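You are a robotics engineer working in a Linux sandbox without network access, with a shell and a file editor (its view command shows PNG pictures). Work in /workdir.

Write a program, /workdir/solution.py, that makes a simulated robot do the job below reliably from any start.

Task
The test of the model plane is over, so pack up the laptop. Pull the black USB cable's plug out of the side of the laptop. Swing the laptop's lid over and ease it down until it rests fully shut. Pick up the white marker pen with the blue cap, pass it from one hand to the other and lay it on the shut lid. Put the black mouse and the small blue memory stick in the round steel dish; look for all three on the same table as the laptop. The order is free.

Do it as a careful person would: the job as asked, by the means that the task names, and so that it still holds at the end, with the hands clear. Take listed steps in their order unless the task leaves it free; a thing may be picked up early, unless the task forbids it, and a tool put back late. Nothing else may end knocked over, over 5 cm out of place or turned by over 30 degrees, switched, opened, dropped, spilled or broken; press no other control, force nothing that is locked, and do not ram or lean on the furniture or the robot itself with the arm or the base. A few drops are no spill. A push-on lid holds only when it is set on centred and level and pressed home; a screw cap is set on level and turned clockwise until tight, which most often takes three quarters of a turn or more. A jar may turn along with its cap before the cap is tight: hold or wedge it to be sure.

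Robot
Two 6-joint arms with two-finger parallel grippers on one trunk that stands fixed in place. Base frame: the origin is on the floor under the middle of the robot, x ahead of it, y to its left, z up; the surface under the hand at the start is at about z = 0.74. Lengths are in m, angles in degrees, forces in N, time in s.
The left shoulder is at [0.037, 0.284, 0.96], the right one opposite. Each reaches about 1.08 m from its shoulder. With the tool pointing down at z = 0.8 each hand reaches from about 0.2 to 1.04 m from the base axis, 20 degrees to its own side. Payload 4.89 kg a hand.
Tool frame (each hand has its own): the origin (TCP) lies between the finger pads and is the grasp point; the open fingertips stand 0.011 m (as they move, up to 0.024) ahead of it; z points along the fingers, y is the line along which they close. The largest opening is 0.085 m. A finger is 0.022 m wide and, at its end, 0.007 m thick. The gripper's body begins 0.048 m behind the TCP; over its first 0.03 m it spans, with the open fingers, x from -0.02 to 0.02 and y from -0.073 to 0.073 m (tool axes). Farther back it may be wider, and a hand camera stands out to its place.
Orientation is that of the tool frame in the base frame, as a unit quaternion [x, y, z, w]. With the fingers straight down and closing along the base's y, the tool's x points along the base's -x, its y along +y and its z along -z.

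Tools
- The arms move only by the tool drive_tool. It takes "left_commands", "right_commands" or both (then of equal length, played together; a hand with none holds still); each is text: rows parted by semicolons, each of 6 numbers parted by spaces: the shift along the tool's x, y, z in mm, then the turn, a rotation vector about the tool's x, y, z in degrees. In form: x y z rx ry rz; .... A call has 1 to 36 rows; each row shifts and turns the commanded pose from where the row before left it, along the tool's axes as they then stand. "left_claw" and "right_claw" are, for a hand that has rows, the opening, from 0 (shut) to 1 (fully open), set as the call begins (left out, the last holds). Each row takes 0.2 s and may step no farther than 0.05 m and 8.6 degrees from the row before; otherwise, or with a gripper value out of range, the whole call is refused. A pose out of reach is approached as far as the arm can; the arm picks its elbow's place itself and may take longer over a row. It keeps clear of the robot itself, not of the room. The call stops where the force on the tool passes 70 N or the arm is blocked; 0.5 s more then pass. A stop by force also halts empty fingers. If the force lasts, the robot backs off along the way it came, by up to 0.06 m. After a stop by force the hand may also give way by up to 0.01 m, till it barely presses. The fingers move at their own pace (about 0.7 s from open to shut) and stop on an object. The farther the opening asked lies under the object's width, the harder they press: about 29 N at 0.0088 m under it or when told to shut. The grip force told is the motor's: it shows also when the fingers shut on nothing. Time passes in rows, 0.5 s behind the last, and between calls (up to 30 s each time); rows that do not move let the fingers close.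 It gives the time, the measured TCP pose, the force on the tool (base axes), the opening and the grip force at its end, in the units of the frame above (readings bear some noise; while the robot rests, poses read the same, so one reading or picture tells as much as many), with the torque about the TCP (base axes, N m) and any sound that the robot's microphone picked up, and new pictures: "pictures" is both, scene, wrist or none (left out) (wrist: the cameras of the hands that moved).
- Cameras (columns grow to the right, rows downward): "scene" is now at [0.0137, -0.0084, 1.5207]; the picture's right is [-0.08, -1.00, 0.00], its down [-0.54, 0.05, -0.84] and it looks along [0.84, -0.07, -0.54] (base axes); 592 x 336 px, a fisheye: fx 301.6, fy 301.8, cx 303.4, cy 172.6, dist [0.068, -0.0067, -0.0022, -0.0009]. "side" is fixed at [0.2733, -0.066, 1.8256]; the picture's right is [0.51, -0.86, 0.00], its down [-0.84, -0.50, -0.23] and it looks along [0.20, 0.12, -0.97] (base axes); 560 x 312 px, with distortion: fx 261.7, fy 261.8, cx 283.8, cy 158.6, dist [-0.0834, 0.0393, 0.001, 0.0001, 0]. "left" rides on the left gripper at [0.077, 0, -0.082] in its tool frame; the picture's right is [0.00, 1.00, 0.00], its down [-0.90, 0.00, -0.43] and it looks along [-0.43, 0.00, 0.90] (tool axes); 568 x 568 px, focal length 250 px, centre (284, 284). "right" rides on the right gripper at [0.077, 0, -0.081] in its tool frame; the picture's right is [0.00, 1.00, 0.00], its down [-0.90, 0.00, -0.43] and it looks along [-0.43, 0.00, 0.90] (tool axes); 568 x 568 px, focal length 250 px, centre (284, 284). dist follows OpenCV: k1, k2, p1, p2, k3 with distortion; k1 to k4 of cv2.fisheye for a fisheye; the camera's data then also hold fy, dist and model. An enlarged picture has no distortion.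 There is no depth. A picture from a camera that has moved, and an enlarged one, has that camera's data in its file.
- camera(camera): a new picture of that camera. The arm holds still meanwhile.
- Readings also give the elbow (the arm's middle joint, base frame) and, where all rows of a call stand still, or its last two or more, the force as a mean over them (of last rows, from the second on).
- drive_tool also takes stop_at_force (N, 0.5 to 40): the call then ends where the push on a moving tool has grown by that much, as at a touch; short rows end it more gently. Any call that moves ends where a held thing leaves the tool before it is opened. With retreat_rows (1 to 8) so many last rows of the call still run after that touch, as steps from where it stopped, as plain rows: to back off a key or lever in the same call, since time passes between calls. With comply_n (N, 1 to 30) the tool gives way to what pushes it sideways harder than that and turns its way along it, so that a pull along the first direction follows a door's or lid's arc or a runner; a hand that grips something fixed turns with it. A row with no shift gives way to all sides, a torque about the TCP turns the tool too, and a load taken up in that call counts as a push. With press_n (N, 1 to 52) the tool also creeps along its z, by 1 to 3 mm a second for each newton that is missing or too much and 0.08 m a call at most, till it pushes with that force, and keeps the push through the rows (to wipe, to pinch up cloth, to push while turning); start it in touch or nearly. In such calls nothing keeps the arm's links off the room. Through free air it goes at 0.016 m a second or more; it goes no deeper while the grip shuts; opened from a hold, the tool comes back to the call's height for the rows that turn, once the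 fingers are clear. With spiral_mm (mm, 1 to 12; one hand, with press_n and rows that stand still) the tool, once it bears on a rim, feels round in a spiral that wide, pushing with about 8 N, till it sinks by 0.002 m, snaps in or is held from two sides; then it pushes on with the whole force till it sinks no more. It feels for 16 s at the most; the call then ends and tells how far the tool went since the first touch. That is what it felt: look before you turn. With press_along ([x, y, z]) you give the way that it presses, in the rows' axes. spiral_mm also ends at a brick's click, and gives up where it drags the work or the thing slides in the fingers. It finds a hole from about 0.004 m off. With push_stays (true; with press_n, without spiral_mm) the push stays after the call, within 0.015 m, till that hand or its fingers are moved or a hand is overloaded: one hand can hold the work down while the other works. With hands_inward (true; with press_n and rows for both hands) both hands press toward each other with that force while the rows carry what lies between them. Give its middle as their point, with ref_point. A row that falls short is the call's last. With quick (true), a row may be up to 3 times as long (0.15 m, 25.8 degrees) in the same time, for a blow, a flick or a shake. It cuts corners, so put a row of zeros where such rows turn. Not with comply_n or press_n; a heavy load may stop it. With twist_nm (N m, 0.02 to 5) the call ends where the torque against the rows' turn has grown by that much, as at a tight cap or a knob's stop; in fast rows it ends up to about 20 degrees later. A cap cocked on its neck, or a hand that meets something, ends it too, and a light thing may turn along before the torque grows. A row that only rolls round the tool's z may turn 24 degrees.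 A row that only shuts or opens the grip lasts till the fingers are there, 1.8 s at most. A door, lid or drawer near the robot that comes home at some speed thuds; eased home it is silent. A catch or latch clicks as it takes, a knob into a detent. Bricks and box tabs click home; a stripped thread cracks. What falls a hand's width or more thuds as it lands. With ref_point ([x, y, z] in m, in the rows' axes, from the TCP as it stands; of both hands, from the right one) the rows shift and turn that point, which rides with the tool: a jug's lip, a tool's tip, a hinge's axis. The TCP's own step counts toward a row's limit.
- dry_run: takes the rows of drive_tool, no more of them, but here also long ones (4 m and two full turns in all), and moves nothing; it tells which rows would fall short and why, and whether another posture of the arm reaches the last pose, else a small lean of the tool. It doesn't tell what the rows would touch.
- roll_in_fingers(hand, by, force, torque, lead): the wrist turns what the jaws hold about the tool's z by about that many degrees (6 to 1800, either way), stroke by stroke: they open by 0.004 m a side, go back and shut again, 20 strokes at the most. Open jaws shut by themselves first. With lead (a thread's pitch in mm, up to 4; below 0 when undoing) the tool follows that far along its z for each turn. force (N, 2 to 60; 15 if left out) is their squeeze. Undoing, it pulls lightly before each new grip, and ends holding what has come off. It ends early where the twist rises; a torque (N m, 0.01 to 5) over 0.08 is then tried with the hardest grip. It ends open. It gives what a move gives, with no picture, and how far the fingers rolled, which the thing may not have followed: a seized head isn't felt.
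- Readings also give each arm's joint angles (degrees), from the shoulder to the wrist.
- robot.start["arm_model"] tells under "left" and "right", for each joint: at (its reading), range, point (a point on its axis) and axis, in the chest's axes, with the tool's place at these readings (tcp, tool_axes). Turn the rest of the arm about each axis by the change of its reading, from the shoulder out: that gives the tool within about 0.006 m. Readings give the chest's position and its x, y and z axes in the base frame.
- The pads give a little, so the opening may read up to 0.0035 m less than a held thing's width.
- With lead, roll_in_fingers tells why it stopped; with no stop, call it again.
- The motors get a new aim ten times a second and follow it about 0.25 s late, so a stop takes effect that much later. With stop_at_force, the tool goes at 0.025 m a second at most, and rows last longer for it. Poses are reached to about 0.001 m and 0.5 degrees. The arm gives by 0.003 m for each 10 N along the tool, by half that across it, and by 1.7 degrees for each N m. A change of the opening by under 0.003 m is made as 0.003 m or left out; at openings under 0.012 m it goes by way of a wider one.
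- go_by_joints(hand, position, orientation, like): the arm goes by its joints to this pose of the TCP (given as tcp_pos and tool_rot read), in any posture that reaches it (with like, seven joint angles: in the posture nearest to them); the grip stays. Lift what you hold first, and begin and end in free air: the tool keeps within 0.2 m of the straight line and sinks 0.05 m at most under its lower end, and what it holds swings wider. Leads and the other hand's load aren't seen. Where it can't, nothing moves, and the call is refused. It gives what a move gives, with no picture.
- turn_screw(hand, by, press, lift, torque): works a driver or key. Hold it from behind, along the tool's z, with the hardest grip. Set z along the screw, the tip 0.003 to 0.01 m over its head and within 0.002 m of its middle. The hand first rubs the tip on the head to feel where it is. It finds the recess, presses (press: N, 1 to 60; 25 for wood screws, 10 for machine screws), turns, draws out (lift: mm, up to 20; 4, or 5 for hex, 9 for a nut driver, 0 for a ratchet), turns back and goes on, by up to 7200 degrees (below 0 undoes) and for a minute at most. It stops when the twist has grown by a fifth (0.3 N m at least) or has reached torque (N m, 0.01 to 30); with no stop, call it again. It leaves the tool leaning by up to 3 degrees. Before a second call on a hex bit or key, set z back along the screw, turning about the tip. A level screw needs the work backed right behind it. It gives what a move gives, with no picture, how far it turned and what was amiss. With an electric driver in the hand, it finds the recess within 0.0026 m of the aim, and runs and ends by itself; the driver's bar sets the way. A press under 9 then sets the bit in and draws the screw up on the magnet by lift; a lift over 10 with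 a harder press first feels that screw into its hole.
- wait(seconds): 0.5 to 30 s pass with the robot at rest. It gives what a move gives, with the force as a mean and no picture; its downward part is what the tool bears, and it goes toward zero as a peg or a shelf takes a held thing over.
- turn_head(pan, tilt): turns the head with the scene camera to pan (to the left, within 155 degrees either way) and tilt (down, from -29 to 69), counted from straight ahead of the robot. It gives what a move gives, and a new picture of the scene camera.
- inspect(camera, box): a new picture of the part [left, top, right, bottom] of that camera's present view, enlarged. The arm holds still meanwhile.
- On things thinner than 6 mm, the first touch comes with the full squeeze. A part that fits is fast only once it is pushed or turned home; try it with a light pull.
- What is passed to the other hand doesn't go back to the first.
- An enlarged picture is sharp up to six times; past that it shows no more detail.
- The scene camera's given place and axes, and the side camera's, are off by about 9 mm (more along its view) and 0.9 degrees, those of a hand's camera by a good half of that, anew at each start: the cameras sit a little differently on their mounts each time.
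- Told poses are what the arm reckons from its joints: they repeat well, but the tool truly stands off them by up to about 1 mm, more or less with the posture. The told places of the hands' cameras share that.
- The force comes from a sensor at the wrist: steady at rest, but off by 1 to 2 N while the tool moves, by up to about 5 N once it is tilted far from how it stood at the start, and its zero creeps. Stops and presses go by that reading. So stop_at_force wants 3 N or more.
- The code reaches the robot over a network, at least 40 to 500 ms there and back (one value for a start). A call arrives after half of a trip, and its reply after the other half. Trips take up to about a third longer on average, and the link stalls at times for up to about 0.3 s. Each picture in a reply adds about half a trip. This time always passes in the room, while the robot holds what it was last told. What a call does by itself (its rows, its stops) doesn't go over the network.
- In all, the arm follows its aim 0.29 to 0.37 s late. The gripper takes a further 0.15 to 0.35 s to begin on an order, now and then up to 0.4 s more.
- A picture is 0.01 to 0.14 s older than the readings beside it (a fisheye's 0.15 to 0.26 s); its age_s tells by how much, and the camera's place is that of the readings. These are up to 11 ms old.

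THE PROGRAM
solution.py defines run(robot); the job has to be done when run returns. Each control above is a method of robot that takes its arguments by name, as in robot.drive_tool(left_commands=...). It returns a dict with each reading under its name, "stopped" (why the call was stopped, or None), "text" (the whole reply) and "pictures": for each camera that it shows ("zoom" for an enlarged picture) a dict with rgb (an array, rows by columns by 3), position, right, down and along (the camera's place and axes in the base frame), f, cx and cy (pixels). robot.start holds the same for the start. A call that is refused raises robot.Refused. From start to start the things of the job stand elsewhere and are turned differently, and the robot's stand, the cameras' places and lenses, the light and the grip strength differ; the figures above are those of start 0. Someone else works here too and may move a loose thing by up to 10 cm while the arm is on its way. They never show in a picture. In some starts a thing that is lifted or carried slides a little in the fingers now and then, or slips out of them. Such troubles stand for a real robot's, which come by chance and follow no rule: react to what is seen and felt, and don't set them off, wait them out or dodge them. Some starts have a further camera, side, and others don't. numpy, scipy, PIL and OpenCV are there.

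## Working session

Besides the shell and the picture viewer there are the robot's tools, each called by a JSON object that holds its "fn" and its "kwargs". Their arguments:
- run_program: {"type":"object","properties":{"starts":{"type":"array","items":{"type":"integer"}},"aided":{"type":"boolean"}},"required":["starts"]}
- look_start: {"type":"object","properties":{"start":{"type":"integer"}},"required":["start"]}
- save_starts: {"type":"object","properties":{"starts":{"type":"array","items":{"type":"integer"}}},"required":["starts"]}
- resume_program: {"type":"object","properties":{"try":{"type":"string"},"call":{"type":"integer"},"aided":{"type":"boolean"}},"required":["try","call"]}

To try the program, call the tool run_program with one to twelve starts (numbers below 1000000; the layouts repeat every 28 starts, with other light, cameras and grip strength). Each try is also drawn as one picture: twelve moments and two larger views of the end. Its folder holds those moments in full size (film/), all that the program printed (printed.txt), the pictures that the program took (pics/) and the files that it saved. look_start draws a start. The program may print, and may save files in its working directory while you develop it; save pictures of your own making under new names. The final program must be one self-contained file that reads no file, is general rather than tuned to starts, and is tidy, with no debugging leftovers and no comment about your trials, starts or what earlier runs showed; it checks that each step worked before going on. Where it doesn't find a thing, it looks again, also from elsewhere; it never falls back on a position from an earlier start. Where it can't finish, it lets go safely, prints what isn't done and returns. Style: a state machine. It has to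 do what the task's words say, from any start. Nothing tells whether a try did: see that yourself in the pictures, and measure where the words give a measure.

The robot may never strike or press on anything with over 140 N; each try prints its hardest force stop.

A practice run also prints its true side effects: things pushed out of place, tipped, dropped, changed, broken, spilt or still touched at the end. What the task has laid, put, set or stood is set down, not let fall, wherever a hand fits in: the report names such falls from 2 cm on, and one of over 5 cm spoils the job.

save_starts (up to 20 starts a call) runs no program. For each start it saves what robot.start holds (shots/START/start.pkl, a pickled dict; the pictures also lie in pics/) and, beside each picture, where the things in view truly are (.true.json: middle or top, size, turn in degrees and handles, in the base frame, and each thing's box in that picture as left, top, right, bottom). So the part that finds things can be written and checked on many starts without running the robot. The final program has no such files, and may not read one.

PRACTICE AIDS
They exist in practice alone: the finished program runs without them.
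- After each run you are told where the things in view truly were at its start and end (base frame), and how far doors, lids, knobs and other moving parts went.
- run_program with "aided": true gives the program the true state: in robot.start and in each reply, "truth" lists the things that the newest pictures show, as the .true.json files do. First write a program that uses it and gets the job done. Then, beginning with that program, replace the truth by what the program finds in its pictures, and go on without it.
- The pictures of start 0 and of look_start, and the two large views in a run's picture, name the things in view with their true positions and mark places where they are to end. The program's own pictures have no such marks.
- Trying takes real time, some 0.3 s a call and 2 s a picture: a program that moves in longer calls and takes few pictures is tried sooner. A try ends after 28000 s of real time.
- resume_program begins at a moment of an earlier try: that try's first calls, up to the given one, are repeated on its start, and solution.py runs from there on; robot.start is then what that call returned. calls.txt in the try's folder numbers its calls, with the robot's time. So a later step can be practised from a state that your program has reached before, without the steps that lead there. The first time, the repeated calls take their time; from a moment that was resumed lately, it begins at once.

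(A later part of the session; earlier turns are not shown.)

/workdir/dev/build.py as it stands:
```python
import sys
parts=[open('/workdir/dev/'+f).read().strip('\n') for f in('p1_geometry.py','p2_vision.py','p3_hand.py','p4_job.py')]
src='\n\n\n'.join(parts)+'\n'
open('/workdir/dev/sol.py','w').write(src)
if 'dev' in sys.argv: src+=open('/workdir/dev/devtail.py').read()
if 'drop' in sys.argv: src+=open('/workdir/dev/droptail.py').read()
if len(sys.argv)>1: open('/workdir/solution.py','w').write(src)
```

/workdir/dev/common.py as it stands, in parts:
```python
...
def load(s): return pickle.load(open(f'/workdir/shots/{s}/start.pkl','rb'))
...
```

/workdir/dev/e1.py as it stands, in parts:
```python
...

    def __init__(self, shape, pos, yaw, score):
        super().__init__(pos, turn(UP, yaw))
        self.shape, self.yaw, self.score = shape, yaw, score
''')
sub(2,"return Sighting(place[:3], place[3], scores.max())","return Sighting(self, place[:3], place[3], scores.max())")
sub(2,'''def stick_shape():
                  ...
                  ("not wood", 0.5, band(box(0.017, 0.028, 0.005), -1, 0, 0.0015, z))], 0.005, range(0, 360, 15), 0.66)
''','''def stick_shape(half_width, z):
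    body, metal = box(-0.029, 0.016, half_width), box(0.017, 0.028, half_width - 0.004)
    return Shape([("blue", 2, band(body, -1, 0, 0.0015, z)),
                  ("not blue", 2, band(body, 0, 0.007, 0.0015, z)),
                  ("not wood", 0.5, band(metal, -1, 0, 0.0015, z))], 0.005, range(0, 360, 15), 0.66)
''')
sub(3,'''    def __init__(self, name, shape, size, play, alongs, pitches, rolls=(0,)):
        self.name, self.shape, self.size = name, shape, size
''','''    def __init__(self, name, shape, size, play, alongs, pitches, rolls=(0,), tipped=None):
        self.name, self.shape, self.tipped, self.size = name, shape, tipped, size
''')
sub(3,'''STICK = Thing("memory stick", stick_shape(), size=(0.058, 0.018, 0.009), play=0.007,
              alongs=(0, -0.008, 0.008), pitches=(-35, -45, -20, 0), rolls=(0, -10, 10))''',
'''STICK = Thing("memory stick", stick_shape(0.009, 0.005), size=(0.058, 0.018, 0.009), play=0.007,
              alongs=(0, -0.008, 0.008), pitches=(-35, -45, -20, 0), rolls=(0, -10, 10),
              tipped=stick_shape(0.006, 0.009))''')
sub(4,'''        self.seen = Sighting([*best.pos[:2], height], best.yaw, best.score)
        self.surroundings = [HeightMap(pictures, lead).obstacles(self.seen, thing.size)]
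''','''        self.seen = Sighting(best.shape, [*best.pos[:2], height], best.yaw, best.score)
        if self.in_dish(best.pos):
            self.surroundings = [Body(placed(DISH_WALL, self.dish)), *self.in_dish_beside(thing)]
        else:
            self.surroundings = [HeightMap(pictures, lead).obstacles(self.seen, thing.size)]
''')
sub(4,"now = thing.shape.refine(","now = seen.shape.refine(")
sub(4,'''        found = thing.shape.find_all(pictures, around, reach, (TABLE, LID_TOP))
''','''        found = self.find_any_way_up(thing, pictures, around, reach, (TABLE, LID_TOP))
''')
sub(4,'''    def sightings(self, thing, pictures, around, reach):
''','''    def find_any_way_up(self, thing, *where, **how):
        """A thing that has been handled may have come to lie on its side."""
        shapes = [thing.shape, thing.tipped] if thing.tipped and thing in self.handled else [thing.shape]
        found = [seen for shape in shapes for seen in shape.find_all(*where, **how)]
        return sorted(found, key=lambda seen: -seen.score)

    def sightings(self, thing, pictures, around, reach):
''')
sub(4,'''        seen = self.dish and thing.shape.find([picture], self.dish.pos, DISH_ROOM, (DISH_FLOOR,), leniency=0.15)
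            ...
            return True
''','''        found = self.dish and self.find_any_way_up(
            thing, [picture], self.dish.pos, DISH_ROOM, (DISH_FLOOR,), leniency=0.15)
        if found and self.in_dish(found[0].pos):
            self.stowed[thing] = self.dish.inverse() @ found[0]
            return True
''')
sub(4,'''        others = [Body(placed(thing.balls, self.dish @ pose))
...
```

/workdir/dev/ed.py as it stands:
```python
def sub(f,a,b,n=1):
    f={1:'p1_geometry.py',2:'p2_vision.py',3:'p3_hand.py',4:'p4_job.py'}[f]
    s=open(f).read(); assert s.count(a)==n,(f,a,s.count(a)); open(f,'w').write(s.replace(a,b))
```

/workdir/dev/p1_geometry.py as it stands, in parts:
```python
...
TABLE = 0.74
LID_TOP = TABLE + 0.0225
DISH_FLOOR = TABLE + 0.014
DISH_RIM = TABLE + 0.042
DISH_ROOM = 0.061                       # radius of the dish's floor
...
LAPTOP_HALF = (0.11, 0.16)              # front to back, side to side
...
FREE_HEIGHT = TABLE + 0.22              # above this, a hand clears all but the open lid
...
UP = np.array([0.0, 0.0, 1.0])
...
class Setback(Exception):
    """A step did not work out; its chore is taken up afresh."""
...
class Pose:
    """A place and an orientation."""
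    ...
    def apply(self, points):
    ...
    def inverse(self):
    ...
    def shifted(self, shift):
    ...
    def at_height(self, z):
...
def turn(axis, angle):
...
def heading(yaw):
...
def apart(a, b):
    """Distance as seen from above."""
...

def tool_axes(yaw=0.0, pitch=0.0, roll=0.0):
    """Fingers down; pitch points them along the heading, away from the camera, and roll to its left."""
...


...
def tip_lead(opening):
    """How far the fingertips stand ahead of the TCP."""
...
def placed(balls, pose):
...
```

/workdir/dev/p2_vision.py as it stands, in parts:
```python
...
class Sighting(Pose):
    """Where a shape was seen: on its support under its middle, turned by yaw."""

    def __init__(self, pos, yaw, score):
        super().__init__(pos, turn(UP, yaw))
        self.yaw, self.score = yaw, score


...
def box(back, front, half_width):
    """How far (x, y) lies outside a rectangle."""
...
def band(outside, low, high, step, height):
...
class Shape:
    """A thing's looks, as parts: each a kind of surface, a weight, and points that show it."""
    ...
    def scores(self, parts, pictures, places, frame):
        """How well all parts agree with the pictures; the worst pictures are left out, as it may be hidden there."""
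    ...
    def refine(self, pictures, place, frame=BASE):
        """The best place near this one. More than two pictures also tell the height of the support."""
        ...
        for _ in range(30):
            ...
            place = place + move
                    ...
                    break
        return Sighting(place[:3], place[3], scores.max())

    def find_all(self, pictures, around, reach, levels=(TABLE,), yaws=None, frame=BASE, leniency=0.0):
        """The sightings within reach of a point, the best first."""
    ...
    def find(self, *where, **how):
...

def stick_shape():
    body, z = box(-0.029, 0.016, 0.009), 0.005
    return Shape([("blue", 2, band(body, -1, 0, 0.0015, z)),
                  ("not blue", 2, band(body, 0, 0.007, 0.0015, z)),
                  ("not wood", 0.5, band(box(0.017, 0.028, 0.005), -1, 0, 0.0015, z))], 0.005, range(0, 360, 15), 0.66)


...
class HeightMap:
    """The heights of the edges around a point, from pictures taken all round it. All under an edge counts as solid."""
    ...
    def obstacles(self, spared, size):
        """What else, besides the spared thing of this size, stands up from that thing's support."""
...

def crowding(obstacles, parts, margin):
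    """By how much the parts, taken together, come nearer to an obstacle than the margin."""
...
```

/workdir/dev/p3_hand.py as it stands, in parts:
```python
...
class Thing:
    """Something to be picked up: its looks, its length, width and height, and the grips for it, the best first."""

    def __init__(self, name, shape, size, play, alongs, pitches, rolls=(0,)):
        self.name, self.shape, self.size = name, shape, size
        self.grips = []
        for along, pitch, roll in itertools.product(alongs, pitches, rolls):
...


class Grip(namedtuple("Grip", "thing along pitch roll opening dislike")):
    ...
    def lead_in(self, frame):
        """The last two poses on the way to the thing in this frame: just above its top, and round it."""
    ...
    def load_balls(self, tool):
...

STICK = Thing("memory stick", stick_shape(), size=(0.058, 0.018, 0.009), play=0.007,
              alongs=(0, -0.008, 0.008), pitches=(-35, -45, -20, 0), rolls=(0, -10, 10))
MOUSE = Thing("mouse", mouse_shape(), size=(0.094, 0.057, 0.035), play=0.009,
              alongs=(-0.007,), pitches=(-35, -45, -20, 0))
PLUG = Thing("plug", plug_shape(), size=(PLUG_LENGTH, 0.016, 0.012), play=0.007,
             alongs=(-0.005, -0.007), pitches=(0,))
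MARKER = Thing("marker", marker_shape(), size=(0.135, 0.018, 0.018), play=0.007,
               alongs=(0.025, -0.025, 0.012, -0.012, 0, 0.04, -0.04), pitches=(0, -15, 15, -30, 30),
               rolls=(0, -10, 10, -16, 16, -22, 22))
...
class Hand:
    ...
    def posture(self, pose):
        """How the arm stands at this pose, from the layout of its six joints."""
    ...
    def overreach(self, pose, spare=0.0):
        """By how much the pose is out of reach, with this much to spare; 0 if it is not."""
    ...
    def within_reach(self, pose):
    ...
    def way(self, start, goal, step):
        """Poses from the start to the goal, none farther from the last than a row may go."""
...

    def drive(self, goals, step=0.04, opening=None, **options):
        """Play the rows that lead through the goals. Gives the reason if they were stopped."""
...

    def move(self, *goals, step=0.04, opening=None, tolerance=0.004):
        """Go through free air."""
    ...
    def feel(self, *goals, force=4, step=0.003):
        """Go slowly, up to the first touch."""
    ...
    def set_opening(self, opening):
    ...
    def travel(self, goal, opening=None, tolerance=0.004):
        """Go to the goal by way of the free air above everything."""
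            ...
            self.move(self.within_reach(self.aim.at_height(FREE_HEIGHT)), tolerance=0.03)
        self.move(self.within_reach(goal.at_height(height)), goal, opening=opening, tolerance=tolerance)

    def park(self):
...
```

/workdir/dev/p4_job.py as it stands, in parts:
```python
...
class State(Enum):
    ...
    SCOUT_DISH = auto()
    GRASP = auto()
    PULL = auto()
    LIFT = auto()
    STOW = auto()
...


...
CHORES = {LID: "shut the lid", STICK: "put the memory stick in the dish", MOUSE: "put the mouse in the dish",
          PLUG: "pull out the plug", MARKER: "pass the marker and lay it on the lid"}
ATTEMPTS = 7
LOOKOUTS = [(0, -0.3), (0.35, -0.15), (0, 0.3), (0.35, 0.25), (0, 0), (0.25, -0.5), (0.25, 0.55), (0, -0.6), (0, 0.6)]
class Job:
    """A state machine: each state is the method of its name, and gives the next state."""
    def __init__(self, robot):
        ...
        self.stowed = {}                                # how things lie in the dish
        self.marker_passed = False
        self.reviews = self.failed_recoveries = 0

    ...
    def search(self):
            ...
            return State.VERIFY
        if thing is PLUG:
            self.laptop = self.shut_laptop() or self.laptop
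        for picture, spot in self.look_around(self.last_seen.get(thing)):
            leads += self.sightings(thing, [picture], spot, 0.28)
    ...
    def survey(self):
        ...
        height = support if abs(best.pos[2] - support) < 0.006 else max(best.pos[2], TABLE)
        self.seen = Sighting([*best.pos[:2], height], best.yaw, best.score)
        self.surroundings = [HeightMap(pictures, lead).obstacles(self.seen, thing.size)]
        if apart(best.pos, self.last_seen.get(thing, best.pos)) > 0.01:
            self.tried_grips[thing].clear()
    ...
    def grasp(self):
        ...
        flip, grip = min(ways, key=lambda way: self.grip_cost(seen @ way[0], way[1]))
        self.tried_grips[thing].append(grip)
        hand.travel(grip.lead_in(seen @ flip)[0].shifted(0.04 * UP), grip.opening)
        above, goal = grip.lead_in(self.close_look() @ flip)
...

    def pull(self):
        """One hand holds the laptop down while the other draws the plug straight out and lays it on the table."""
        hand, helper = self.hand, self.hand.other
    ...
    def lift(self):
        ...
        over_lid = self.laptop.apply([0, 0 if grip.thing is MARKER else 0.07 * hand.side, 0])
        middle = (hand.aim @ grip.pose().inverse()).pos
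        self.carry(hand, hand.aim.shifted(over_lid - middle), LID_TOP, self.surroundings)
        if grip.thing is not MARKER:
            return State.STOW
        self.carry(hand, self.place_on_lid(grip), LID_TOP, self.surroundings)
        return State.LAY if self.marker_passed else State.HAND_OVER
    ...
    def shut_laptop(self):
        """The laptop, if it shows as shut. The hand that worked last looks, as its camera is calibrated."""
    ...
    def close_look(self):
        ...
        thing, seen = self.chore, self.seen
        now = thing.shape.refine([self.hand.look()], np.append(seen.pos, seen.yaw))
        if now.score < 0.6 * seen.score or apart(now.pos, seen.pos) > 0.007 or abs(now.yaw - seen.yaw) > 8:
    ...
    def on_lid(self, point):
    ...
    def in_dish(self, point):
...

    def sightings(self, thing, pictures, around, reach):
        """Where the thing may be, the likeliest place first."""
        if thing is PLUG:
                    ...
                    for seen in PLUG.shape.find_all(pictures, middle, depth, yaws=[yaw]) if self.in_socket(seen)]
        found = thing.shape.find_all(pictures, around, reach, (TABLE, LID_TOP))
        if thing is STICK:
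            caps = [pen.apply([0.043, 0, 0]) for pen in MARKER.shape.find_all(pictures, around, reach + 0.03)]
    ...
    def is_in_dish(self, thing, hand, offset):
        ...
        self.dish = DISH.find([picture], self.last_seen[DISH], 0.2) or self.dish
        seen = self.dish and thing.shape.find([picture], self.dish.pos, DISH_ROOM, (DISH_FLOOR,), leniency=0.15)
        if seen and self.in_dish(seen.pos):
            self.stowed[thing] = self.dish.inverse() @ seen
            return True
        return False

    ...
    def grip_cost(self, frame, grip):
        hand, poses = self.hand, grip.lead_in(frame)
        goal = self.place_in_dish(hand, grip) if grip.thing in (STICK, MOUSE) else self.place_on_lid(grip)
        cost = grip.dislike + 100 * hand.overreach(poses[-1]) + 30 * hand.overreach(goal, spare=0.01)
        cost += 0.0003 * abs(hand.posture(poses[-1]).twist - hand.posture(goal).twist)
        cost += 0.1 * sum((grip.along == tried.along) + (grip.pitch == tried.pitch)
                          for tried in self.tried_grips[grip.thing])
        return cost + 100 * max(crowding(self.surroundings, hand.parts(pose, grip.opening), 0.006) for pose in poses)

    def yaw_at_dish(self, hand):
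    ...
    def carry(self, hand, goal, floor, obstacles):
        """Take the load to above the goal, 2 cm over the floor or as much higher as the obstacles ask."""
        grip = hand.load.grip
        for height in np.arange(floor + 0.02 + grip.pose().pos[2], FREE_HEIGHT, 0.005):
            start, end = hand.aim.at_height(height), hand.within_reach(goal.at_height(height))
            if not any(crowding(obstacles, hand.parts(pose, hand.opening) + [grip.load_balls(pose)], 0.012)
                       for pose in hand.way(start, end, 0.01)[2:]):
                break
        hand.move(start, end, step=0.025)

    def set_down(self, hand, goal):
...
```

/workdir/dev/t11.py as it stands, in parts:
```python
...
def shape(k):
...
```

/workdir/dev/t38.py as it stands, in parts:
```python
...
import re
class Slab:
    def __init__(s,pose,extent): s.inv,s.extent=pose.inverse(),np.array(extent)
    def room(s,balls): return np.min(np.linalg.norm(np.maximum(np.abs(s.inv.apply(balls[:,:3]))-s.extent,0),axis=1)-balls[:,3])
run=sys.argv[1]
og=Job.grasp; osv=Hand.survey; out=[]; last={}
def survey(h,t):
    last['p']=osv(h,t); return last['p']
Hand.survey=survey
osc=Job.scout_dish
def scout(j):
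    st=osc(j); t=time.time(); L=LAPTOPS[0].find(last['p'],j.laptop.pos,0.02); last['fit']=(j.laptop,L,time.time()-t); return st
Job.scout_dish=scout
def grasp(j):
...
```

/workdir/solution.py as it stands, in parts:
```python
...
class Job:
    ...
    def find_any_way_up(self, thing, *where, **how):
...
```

```bash
cd /workdir/dev && cp bak023/p*.py . && cat > e2.py <<'E'
from ed import sub
# a stick that lies on its edge
sub(2,'''    def __init__(self, pos, yaw, score):
        super().__init__(pos, turn(UP, yaw))
        self.yaw, self.score = yaw, score
''','''    def __init__(self, shape, pos, yaw, score):
        super().__init__(pos, turn(UP, yaw))
        self.shape, self.yaw, self.score = shape, yaw, score
''')
sub(2,"return Sighting(place[:3], place[3], scores.max())","return Sighting(self, place[:3], place[3], scores.max())")
sub(2,'''def stick_shape():
    body, z = box(-0.029, 0.016, 0.009), 0.005
    return Shape([("blue", 2, band(body, -1, 0, 0.0015, z)),
                  ("not blue", 2, band(body, 0, 0.007, 0.0015, z)),
                  ("not wood", 0.5, band(box(0.017, 0.028, 0.005), -1, 0, 0.0015, z))], 0.005, range(0, 360, 15), 0.66)
''','''def stick_shape(half_width, z):
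    body, metal = box(-0.029, 0.016, half_width), box(0.017, 0.028, half_width - 0.004)
    return Shape([("blue", 2, band(body, -1, 0, 0.0015, z)),
                  ("not blue", 2, band(body, 0, 0.007, 0.0015, z)),
                  ("not wood", 0.5, band(metal, -1, 0, 0.0015, z))], 0.005, range(0, 360, 15), 0.66)
''')
sub(3,'''    def __init__(self, name, shape, size, play, alongs, pitches, rolls=(0,)):
        self.name, self.shape, self.size = name, shape, size
''','''    def __init__(self, name, shape, size, play, alongs, pitches, rolls=(0,), tipped=None):
        self.name, self.shape, self.tipped, self.size = name, shape, tipped, size
''')
sub(3,'''STICK = Thing("memory stick", stick_shape(), size=(0.058, 0.018, 0.009), play=0.007,
              alongs=(0, -0.008, 0.008), pitches=(-35, -45, -20, 0), rolls=(0, -10, 10))''',
'''STICK = Thing("memory stick", stick_shape(0.009, 0.005), size=(0.058, 0.018, 0.009), play=0.007,
              alongs=(0, -0.008, 0.008), pitches=(-35, -45, -20, 0), rolls=(0, -10, 10),
              tipped=stick_shape(0.005, 0.009))''')
sub(4,'''        self.seen = Sighting([*best.pos[:2], height], best.yaw, best.score)
        self.surroundings = [HeightMap(pictures, lead).obstacles(self.seen, thing.size)]
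''','''        self.seen = Sighting(best.shape, [*best.pos[:2], height], best.yaw, best.score)
        self.surroundings = [HeightMap(pictures, lead).obstacles(self.seen, thing.size)]
        if not self.on_lid(best.pos):
            self.surroundings.append(Slab(self.laptop, np.array([*LAPTOP_HALF, LID_TOP - TABLE]) - 0.002))
''')
sub(4,"now = thing.shape.refine(","now = seen.shape.refine(")
sub(4,'''        found = thing.shape.find_all(pictures, around, reach, (TABLE, LID_TOP))
''','''        found = self.find_any_way_up(thing, pictures, around, reach, (TABLE, LID_TOP))
''')
sub(4,'''    def sightings(self, thing, pictures, around, reach):
''','''    def find_any_way_up(self, thing, *where, **how):
        """A thing that has been handled may have come to lie on its side."""
        shapes = [thing.shape, thing.tipped] if thing.tipped and thing in self.handled else [thing.shape]
        found = [seen for shape in shapes for seen in shape.find_all(*where, **how)]
        return sorted(found, key=lambda seen: -seen.score)

    def sightings(self, thing, pictures, around, reach):
''')
sub(4,'''        seen = self.dish and thing.shape.find([picture], self.dish.pos, DISH_ROOM, (DISH_FLOOR,), leniency=0.15)
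        if seen and self.in_dish(seen.pos):
            self.stowed[thing] = self.dish.inverse() @ seen
            return True
''','''        found = self.dish and self.find_any_way_up(
            thing, [picture], self.dish.pos, DISH_ROOM, (DISH_FLOOR,), leniency=0.15)
        if found and self.in_dish(found[0].pos):
            self.stowed[thing] = self.dish.inverse() @ found[0]
            return True
''')
sub(2,'''def crowding(''','''class Slab:
    """An obstacle that reaches this far to either side of a pose, along each of its axes."""

    def __init__(self, pose, extent):
        self.pose, self.extent = pose, extent

    def room(self, balls):
        beyond = np.maximum(np.abs(self.pose.inverse().apply(balls[:, :3])) - self.extent, 0)
        return np.min(np.linalg.norm(beyond, axis=1) - balls[:, 3])


def crowding(''')
sub(4,'''        if thing is PLUG:
            self.laptop = self.shut_laptop() or self.laptop
        for picture''','''        self.laptop = self.shut_laptop() or self.laptop
        for picture''')
# ways within reach
sub(3,'''    def drive(self, goals, step=0.04,''','''    def way_in_reach(self, start, goal, step):
        """Where the straight way leaves the arm's reach, this one bends inward."""
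        return [self.within_reach(pose) for pose in self.way(start, goal, step)]

    def drive(self, goals, step=0.04,''')
sub(3,'''        self.move(self.within_reach(goal.at_height(height)), goal, opening=opening, tolerance=tolerance)
''','''        self.move(*self.way_in_reach(self.aim, goal.at_height(height), 0.039), goal,
                  opening=opening, tolerance=tolerance)
''')
sub(4,'''        """Take the load to above the goal, 2 cm over the floor or as much higher as the obstacles ask."""
        grip = hand.load.grip
        for height in np.arange(floor + 0.02 + grip.pose().pos[2], FREE_HEIGHT, 0.005):
            start, end = hand.aim.at_height(height), hand.within_reach(goal.at_height(height))
            if not any(crowding(obstacles, hand.parts(pose, hand.opening) + [grip.load_balls(pose)], 0.012)
                       for pose in hand.way(start, end, 0.01)[2:]):
                break
        hand.move(start, end, step=0.025)
''','''        """Take the load to above the goal, low over the floor or as much higher as the obstacles ask."""
        grip = hand.load.grip
        for height in np.arange(floor + 0.015 + grip.pose().pos[2], FREE_HEIGHT, 0.005):
            start, end = hand.within_reach(hand.aim.at_height(height)), goal.at_height(height)
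            if not any(crowding(obstacles, hand.parts(pose, hand.opening) + [grip.load_balls(pose)], 0.012)
                       for pose in hand.way_in_reach(start, end, 0.01)[2:]):
                break
        hand.move(start, *hand.way_in_reach(start, end, 0.024), step=0.025, tolerance=0.03)
''')
sub(4,'''        middle = (hand.aim @ grip.pose().inverse()).pos
        self.carry(hand, hand.aim.shifted(over_lid - middle), LID_TOP, self.surroundings)
''','''        middle = (hand.aim @ grip.pose().inverse()).pos
        if grip.thing is not MARKER and detour(over_lid, middle, self.dish.pos) < 0.08:
            return State.STOW
        self.carry(hand, hand.aim.shifted(over_lid - middle), LID_TOP, self.surroundings)
''')
sub(1,'''def tool_axes(''','''def detour(start, stop, end):
    """How much longer a way gets by leading through the stop."""
    return apart(start, stop) + apart(stop, end) - apart(start, end)


def tool_axes(''')
# nudging
sub(4,'''    GRASP = auto()
''','''    GRASP = auto()
    NUDGE = auto()
''')
sub(4,"ATTEMPTS = 7","ATTEMPTS = 9")
sub(4,'''        self.marker_passed = False
        self.reviews''','''        self.marker_passed = self.just_nudged = False
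        self.reviews''')
sub(4,'''        self.tried_grips[thing].append(grip)
''','''        hemmed_in = len(self.tried_grips[thing]) > 1 or self.grip_crowding(seen @ flip, grip, -0.002) > 0
        self.just_nudged = hemmed_in and thing is not PLUG and not self.just_nudged
        if self.just_nudged:
            return State.NUDGE
        self.tried_grips[thing].append(grip)
''')
sub(4,'''    def pull(self):
''','''    def nudge(self):
        """The fingers don't get round the thing: set them half open on its back, and drag it into the clear."""
        thing, hand, seen = self.chore, self.hand, self.seen
        length, width, height = thing.size
        opening, back = 0.4 * width, seen.apply([-0.15 * length, 0, height])

        def shift_cost(shift):
            places = [placed(thing.balls, seen.shifted(share * shift)) for share in (0.5, 1)]
            return crowding(self.surroundings, np.vstack(places)[:, None], 0.02) + np.linalg.norm(shift)

        def pose_cost(pose):
            lean = 1 + pose.rot[2, 2]
            return 0.01 * lean + sum(hand.overreach(at) + crowding(self.surroundings, hand.parts(at, opening), 0.006)
                                     for at in (pose, pose.shifted(shift)))

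        shift = min((far * heading(yaw) for far in (0.015, 0.025) for yaw in range(0, 360, 20)), key=shift_cost)
        leans = itertools.product((seen.yaw, seen.yaw + 180), (0, -20, 20, -35), (0, -10, 10))
        pose = min((Pose(back, tool_axes(*lean)) @ Pose(-tip_lead(opening) * UP) for lean in leans), key=pose_cost)
        hand.travel(pose.shifted(0.02 * UP), opening)
        hand.feel(pose.shifted(-0.012 * UP))
        hand.drive([hand.aim] * 5 + [hand.aim.shifted(shift)], step=0.003, press_n=6)
        hand.aim = hand.pose
        hand.move(hand.aim.shifted(0.03 * UP), step=0.01, tolerance=0.02)
        return State.CHOOSE

    def pull(self):
''')
sub(4,'''        hand, poses = self.hand, grip.lead_in(frame)
        goal = self''','''        hand, pose = self.hand, frame @ grip.pose()
        goal = self''')
sub(4,"100 * hand.overreach(poses[-1])","100 * hand.overreach(pose)")
sub(4,"hand.posture(poses[-1]).twist","hand.posture(pose).twist")
sub(4,'''        return cost + 100 * max(crowding(self.surroundings, hand.parts(pose, grip.opening), 0.006) for pose in poses)
''','''        return cost + 100 * self.grip_crowding(frame, grip, 0.006)

    def grip_crowding(self, frame, grip, margin):
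        ways_in = [self.hand.parts(pose, grip.opening) for pose in grip.lead_in(frame)]
        return max(crowding(self.surroundings, parts, margin) for parts in ways_in)
''')
E
python3 e2.py && python3 build.py && python3 -c "import sol" && grep -n "way_to_dish" p4_job.py
```

```text
40:        self.surroundings, self.way_to_dish = [], []    # obstacles round the thing, and between lid and dish
131:                self.way_to_dish = [HeightMap(self.hand.survey(middle), middle).obstacles(dish, DISH_GLARE)]
267:            self.carry(hand, self.place_in_dish(hand, grip), DISH_RIM, self.way_to_dish)
279:                    self.carry(hand, goal, DISH_RIM, self.way_to_dish)
496:                self.carry(hand, hand.load.origin, DISH_RIM, self.surroundings + self.way_to_dish)
```

```bash
cd /workdir/dev && cat > droptail.py <<'E'


# ---- dev only: drops made on purpose
_init=Job.__init__
def _drop_init(job,robot):
    for c in (PLUG,MARKER): CHORES.pop(c,None)
    _init(job,robot)
    rng=np.random.default_rng(SEED+int(1e4*abs(sum(robot.start['right_tcp_pos'])))+int(robot.start['pictures']['left']['rgb'].sum())%1000)
    plan={th:[(LID_TOP,rng.uniform(0.1,0.75)),(DISH_RIM,rng.uniform(0.2,0.85))] for th in(STICK,MOUSE)}
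    plan[MARKER]=[(LID_TOP,rng.uniform(0.05,0.3))]
    orig=job.carry
    def carry(hand,goal,floor,obstacles):
        th=hand.load.grip.thing; import sys
        if plan[th] and floor!=plan[th][0][0] and floor==DISH_RIM: plan[th].pop(0)
        if plan[th] and floor==plan[th][0][0] and sys._getframe(1).f_code.co_name!='put_back':
            f=plan[th].pop(0)[1]; roll=rng.choice([0,0,25,-25])*(th is STICK)
            mv=hand.move
            def move(*goals,**k): hand.move=mv; mv(*goals[:max(2,int(f*len(goals)+rng.random()))],**k)
            hand.move=move; orig(hand,goal,floor,obstacles); load=hand.load
            frame=hand.aim@load.grip.pose().inverse()
            hand.move(hand.within_reach((frame@Pose([rng.uniform(-.012,.012),rng.uniform(-.012,.012),0.005],turn([1,0,0],roll))@load.grip.pose())),tolerance=0.03)
            hand.set_opening(hand.opening+0.012); hand.set_opening(0)
            raise Setback('TEST drop of %s at %.2f roll %d'%(th.name,f,roll))
        orig(hand,goal,floor,obstacles)
    job.carry=carry
Job.__init__=_drop_init
SEED=1
E
python3 build.py dev drop
```

```text
(no output)
```

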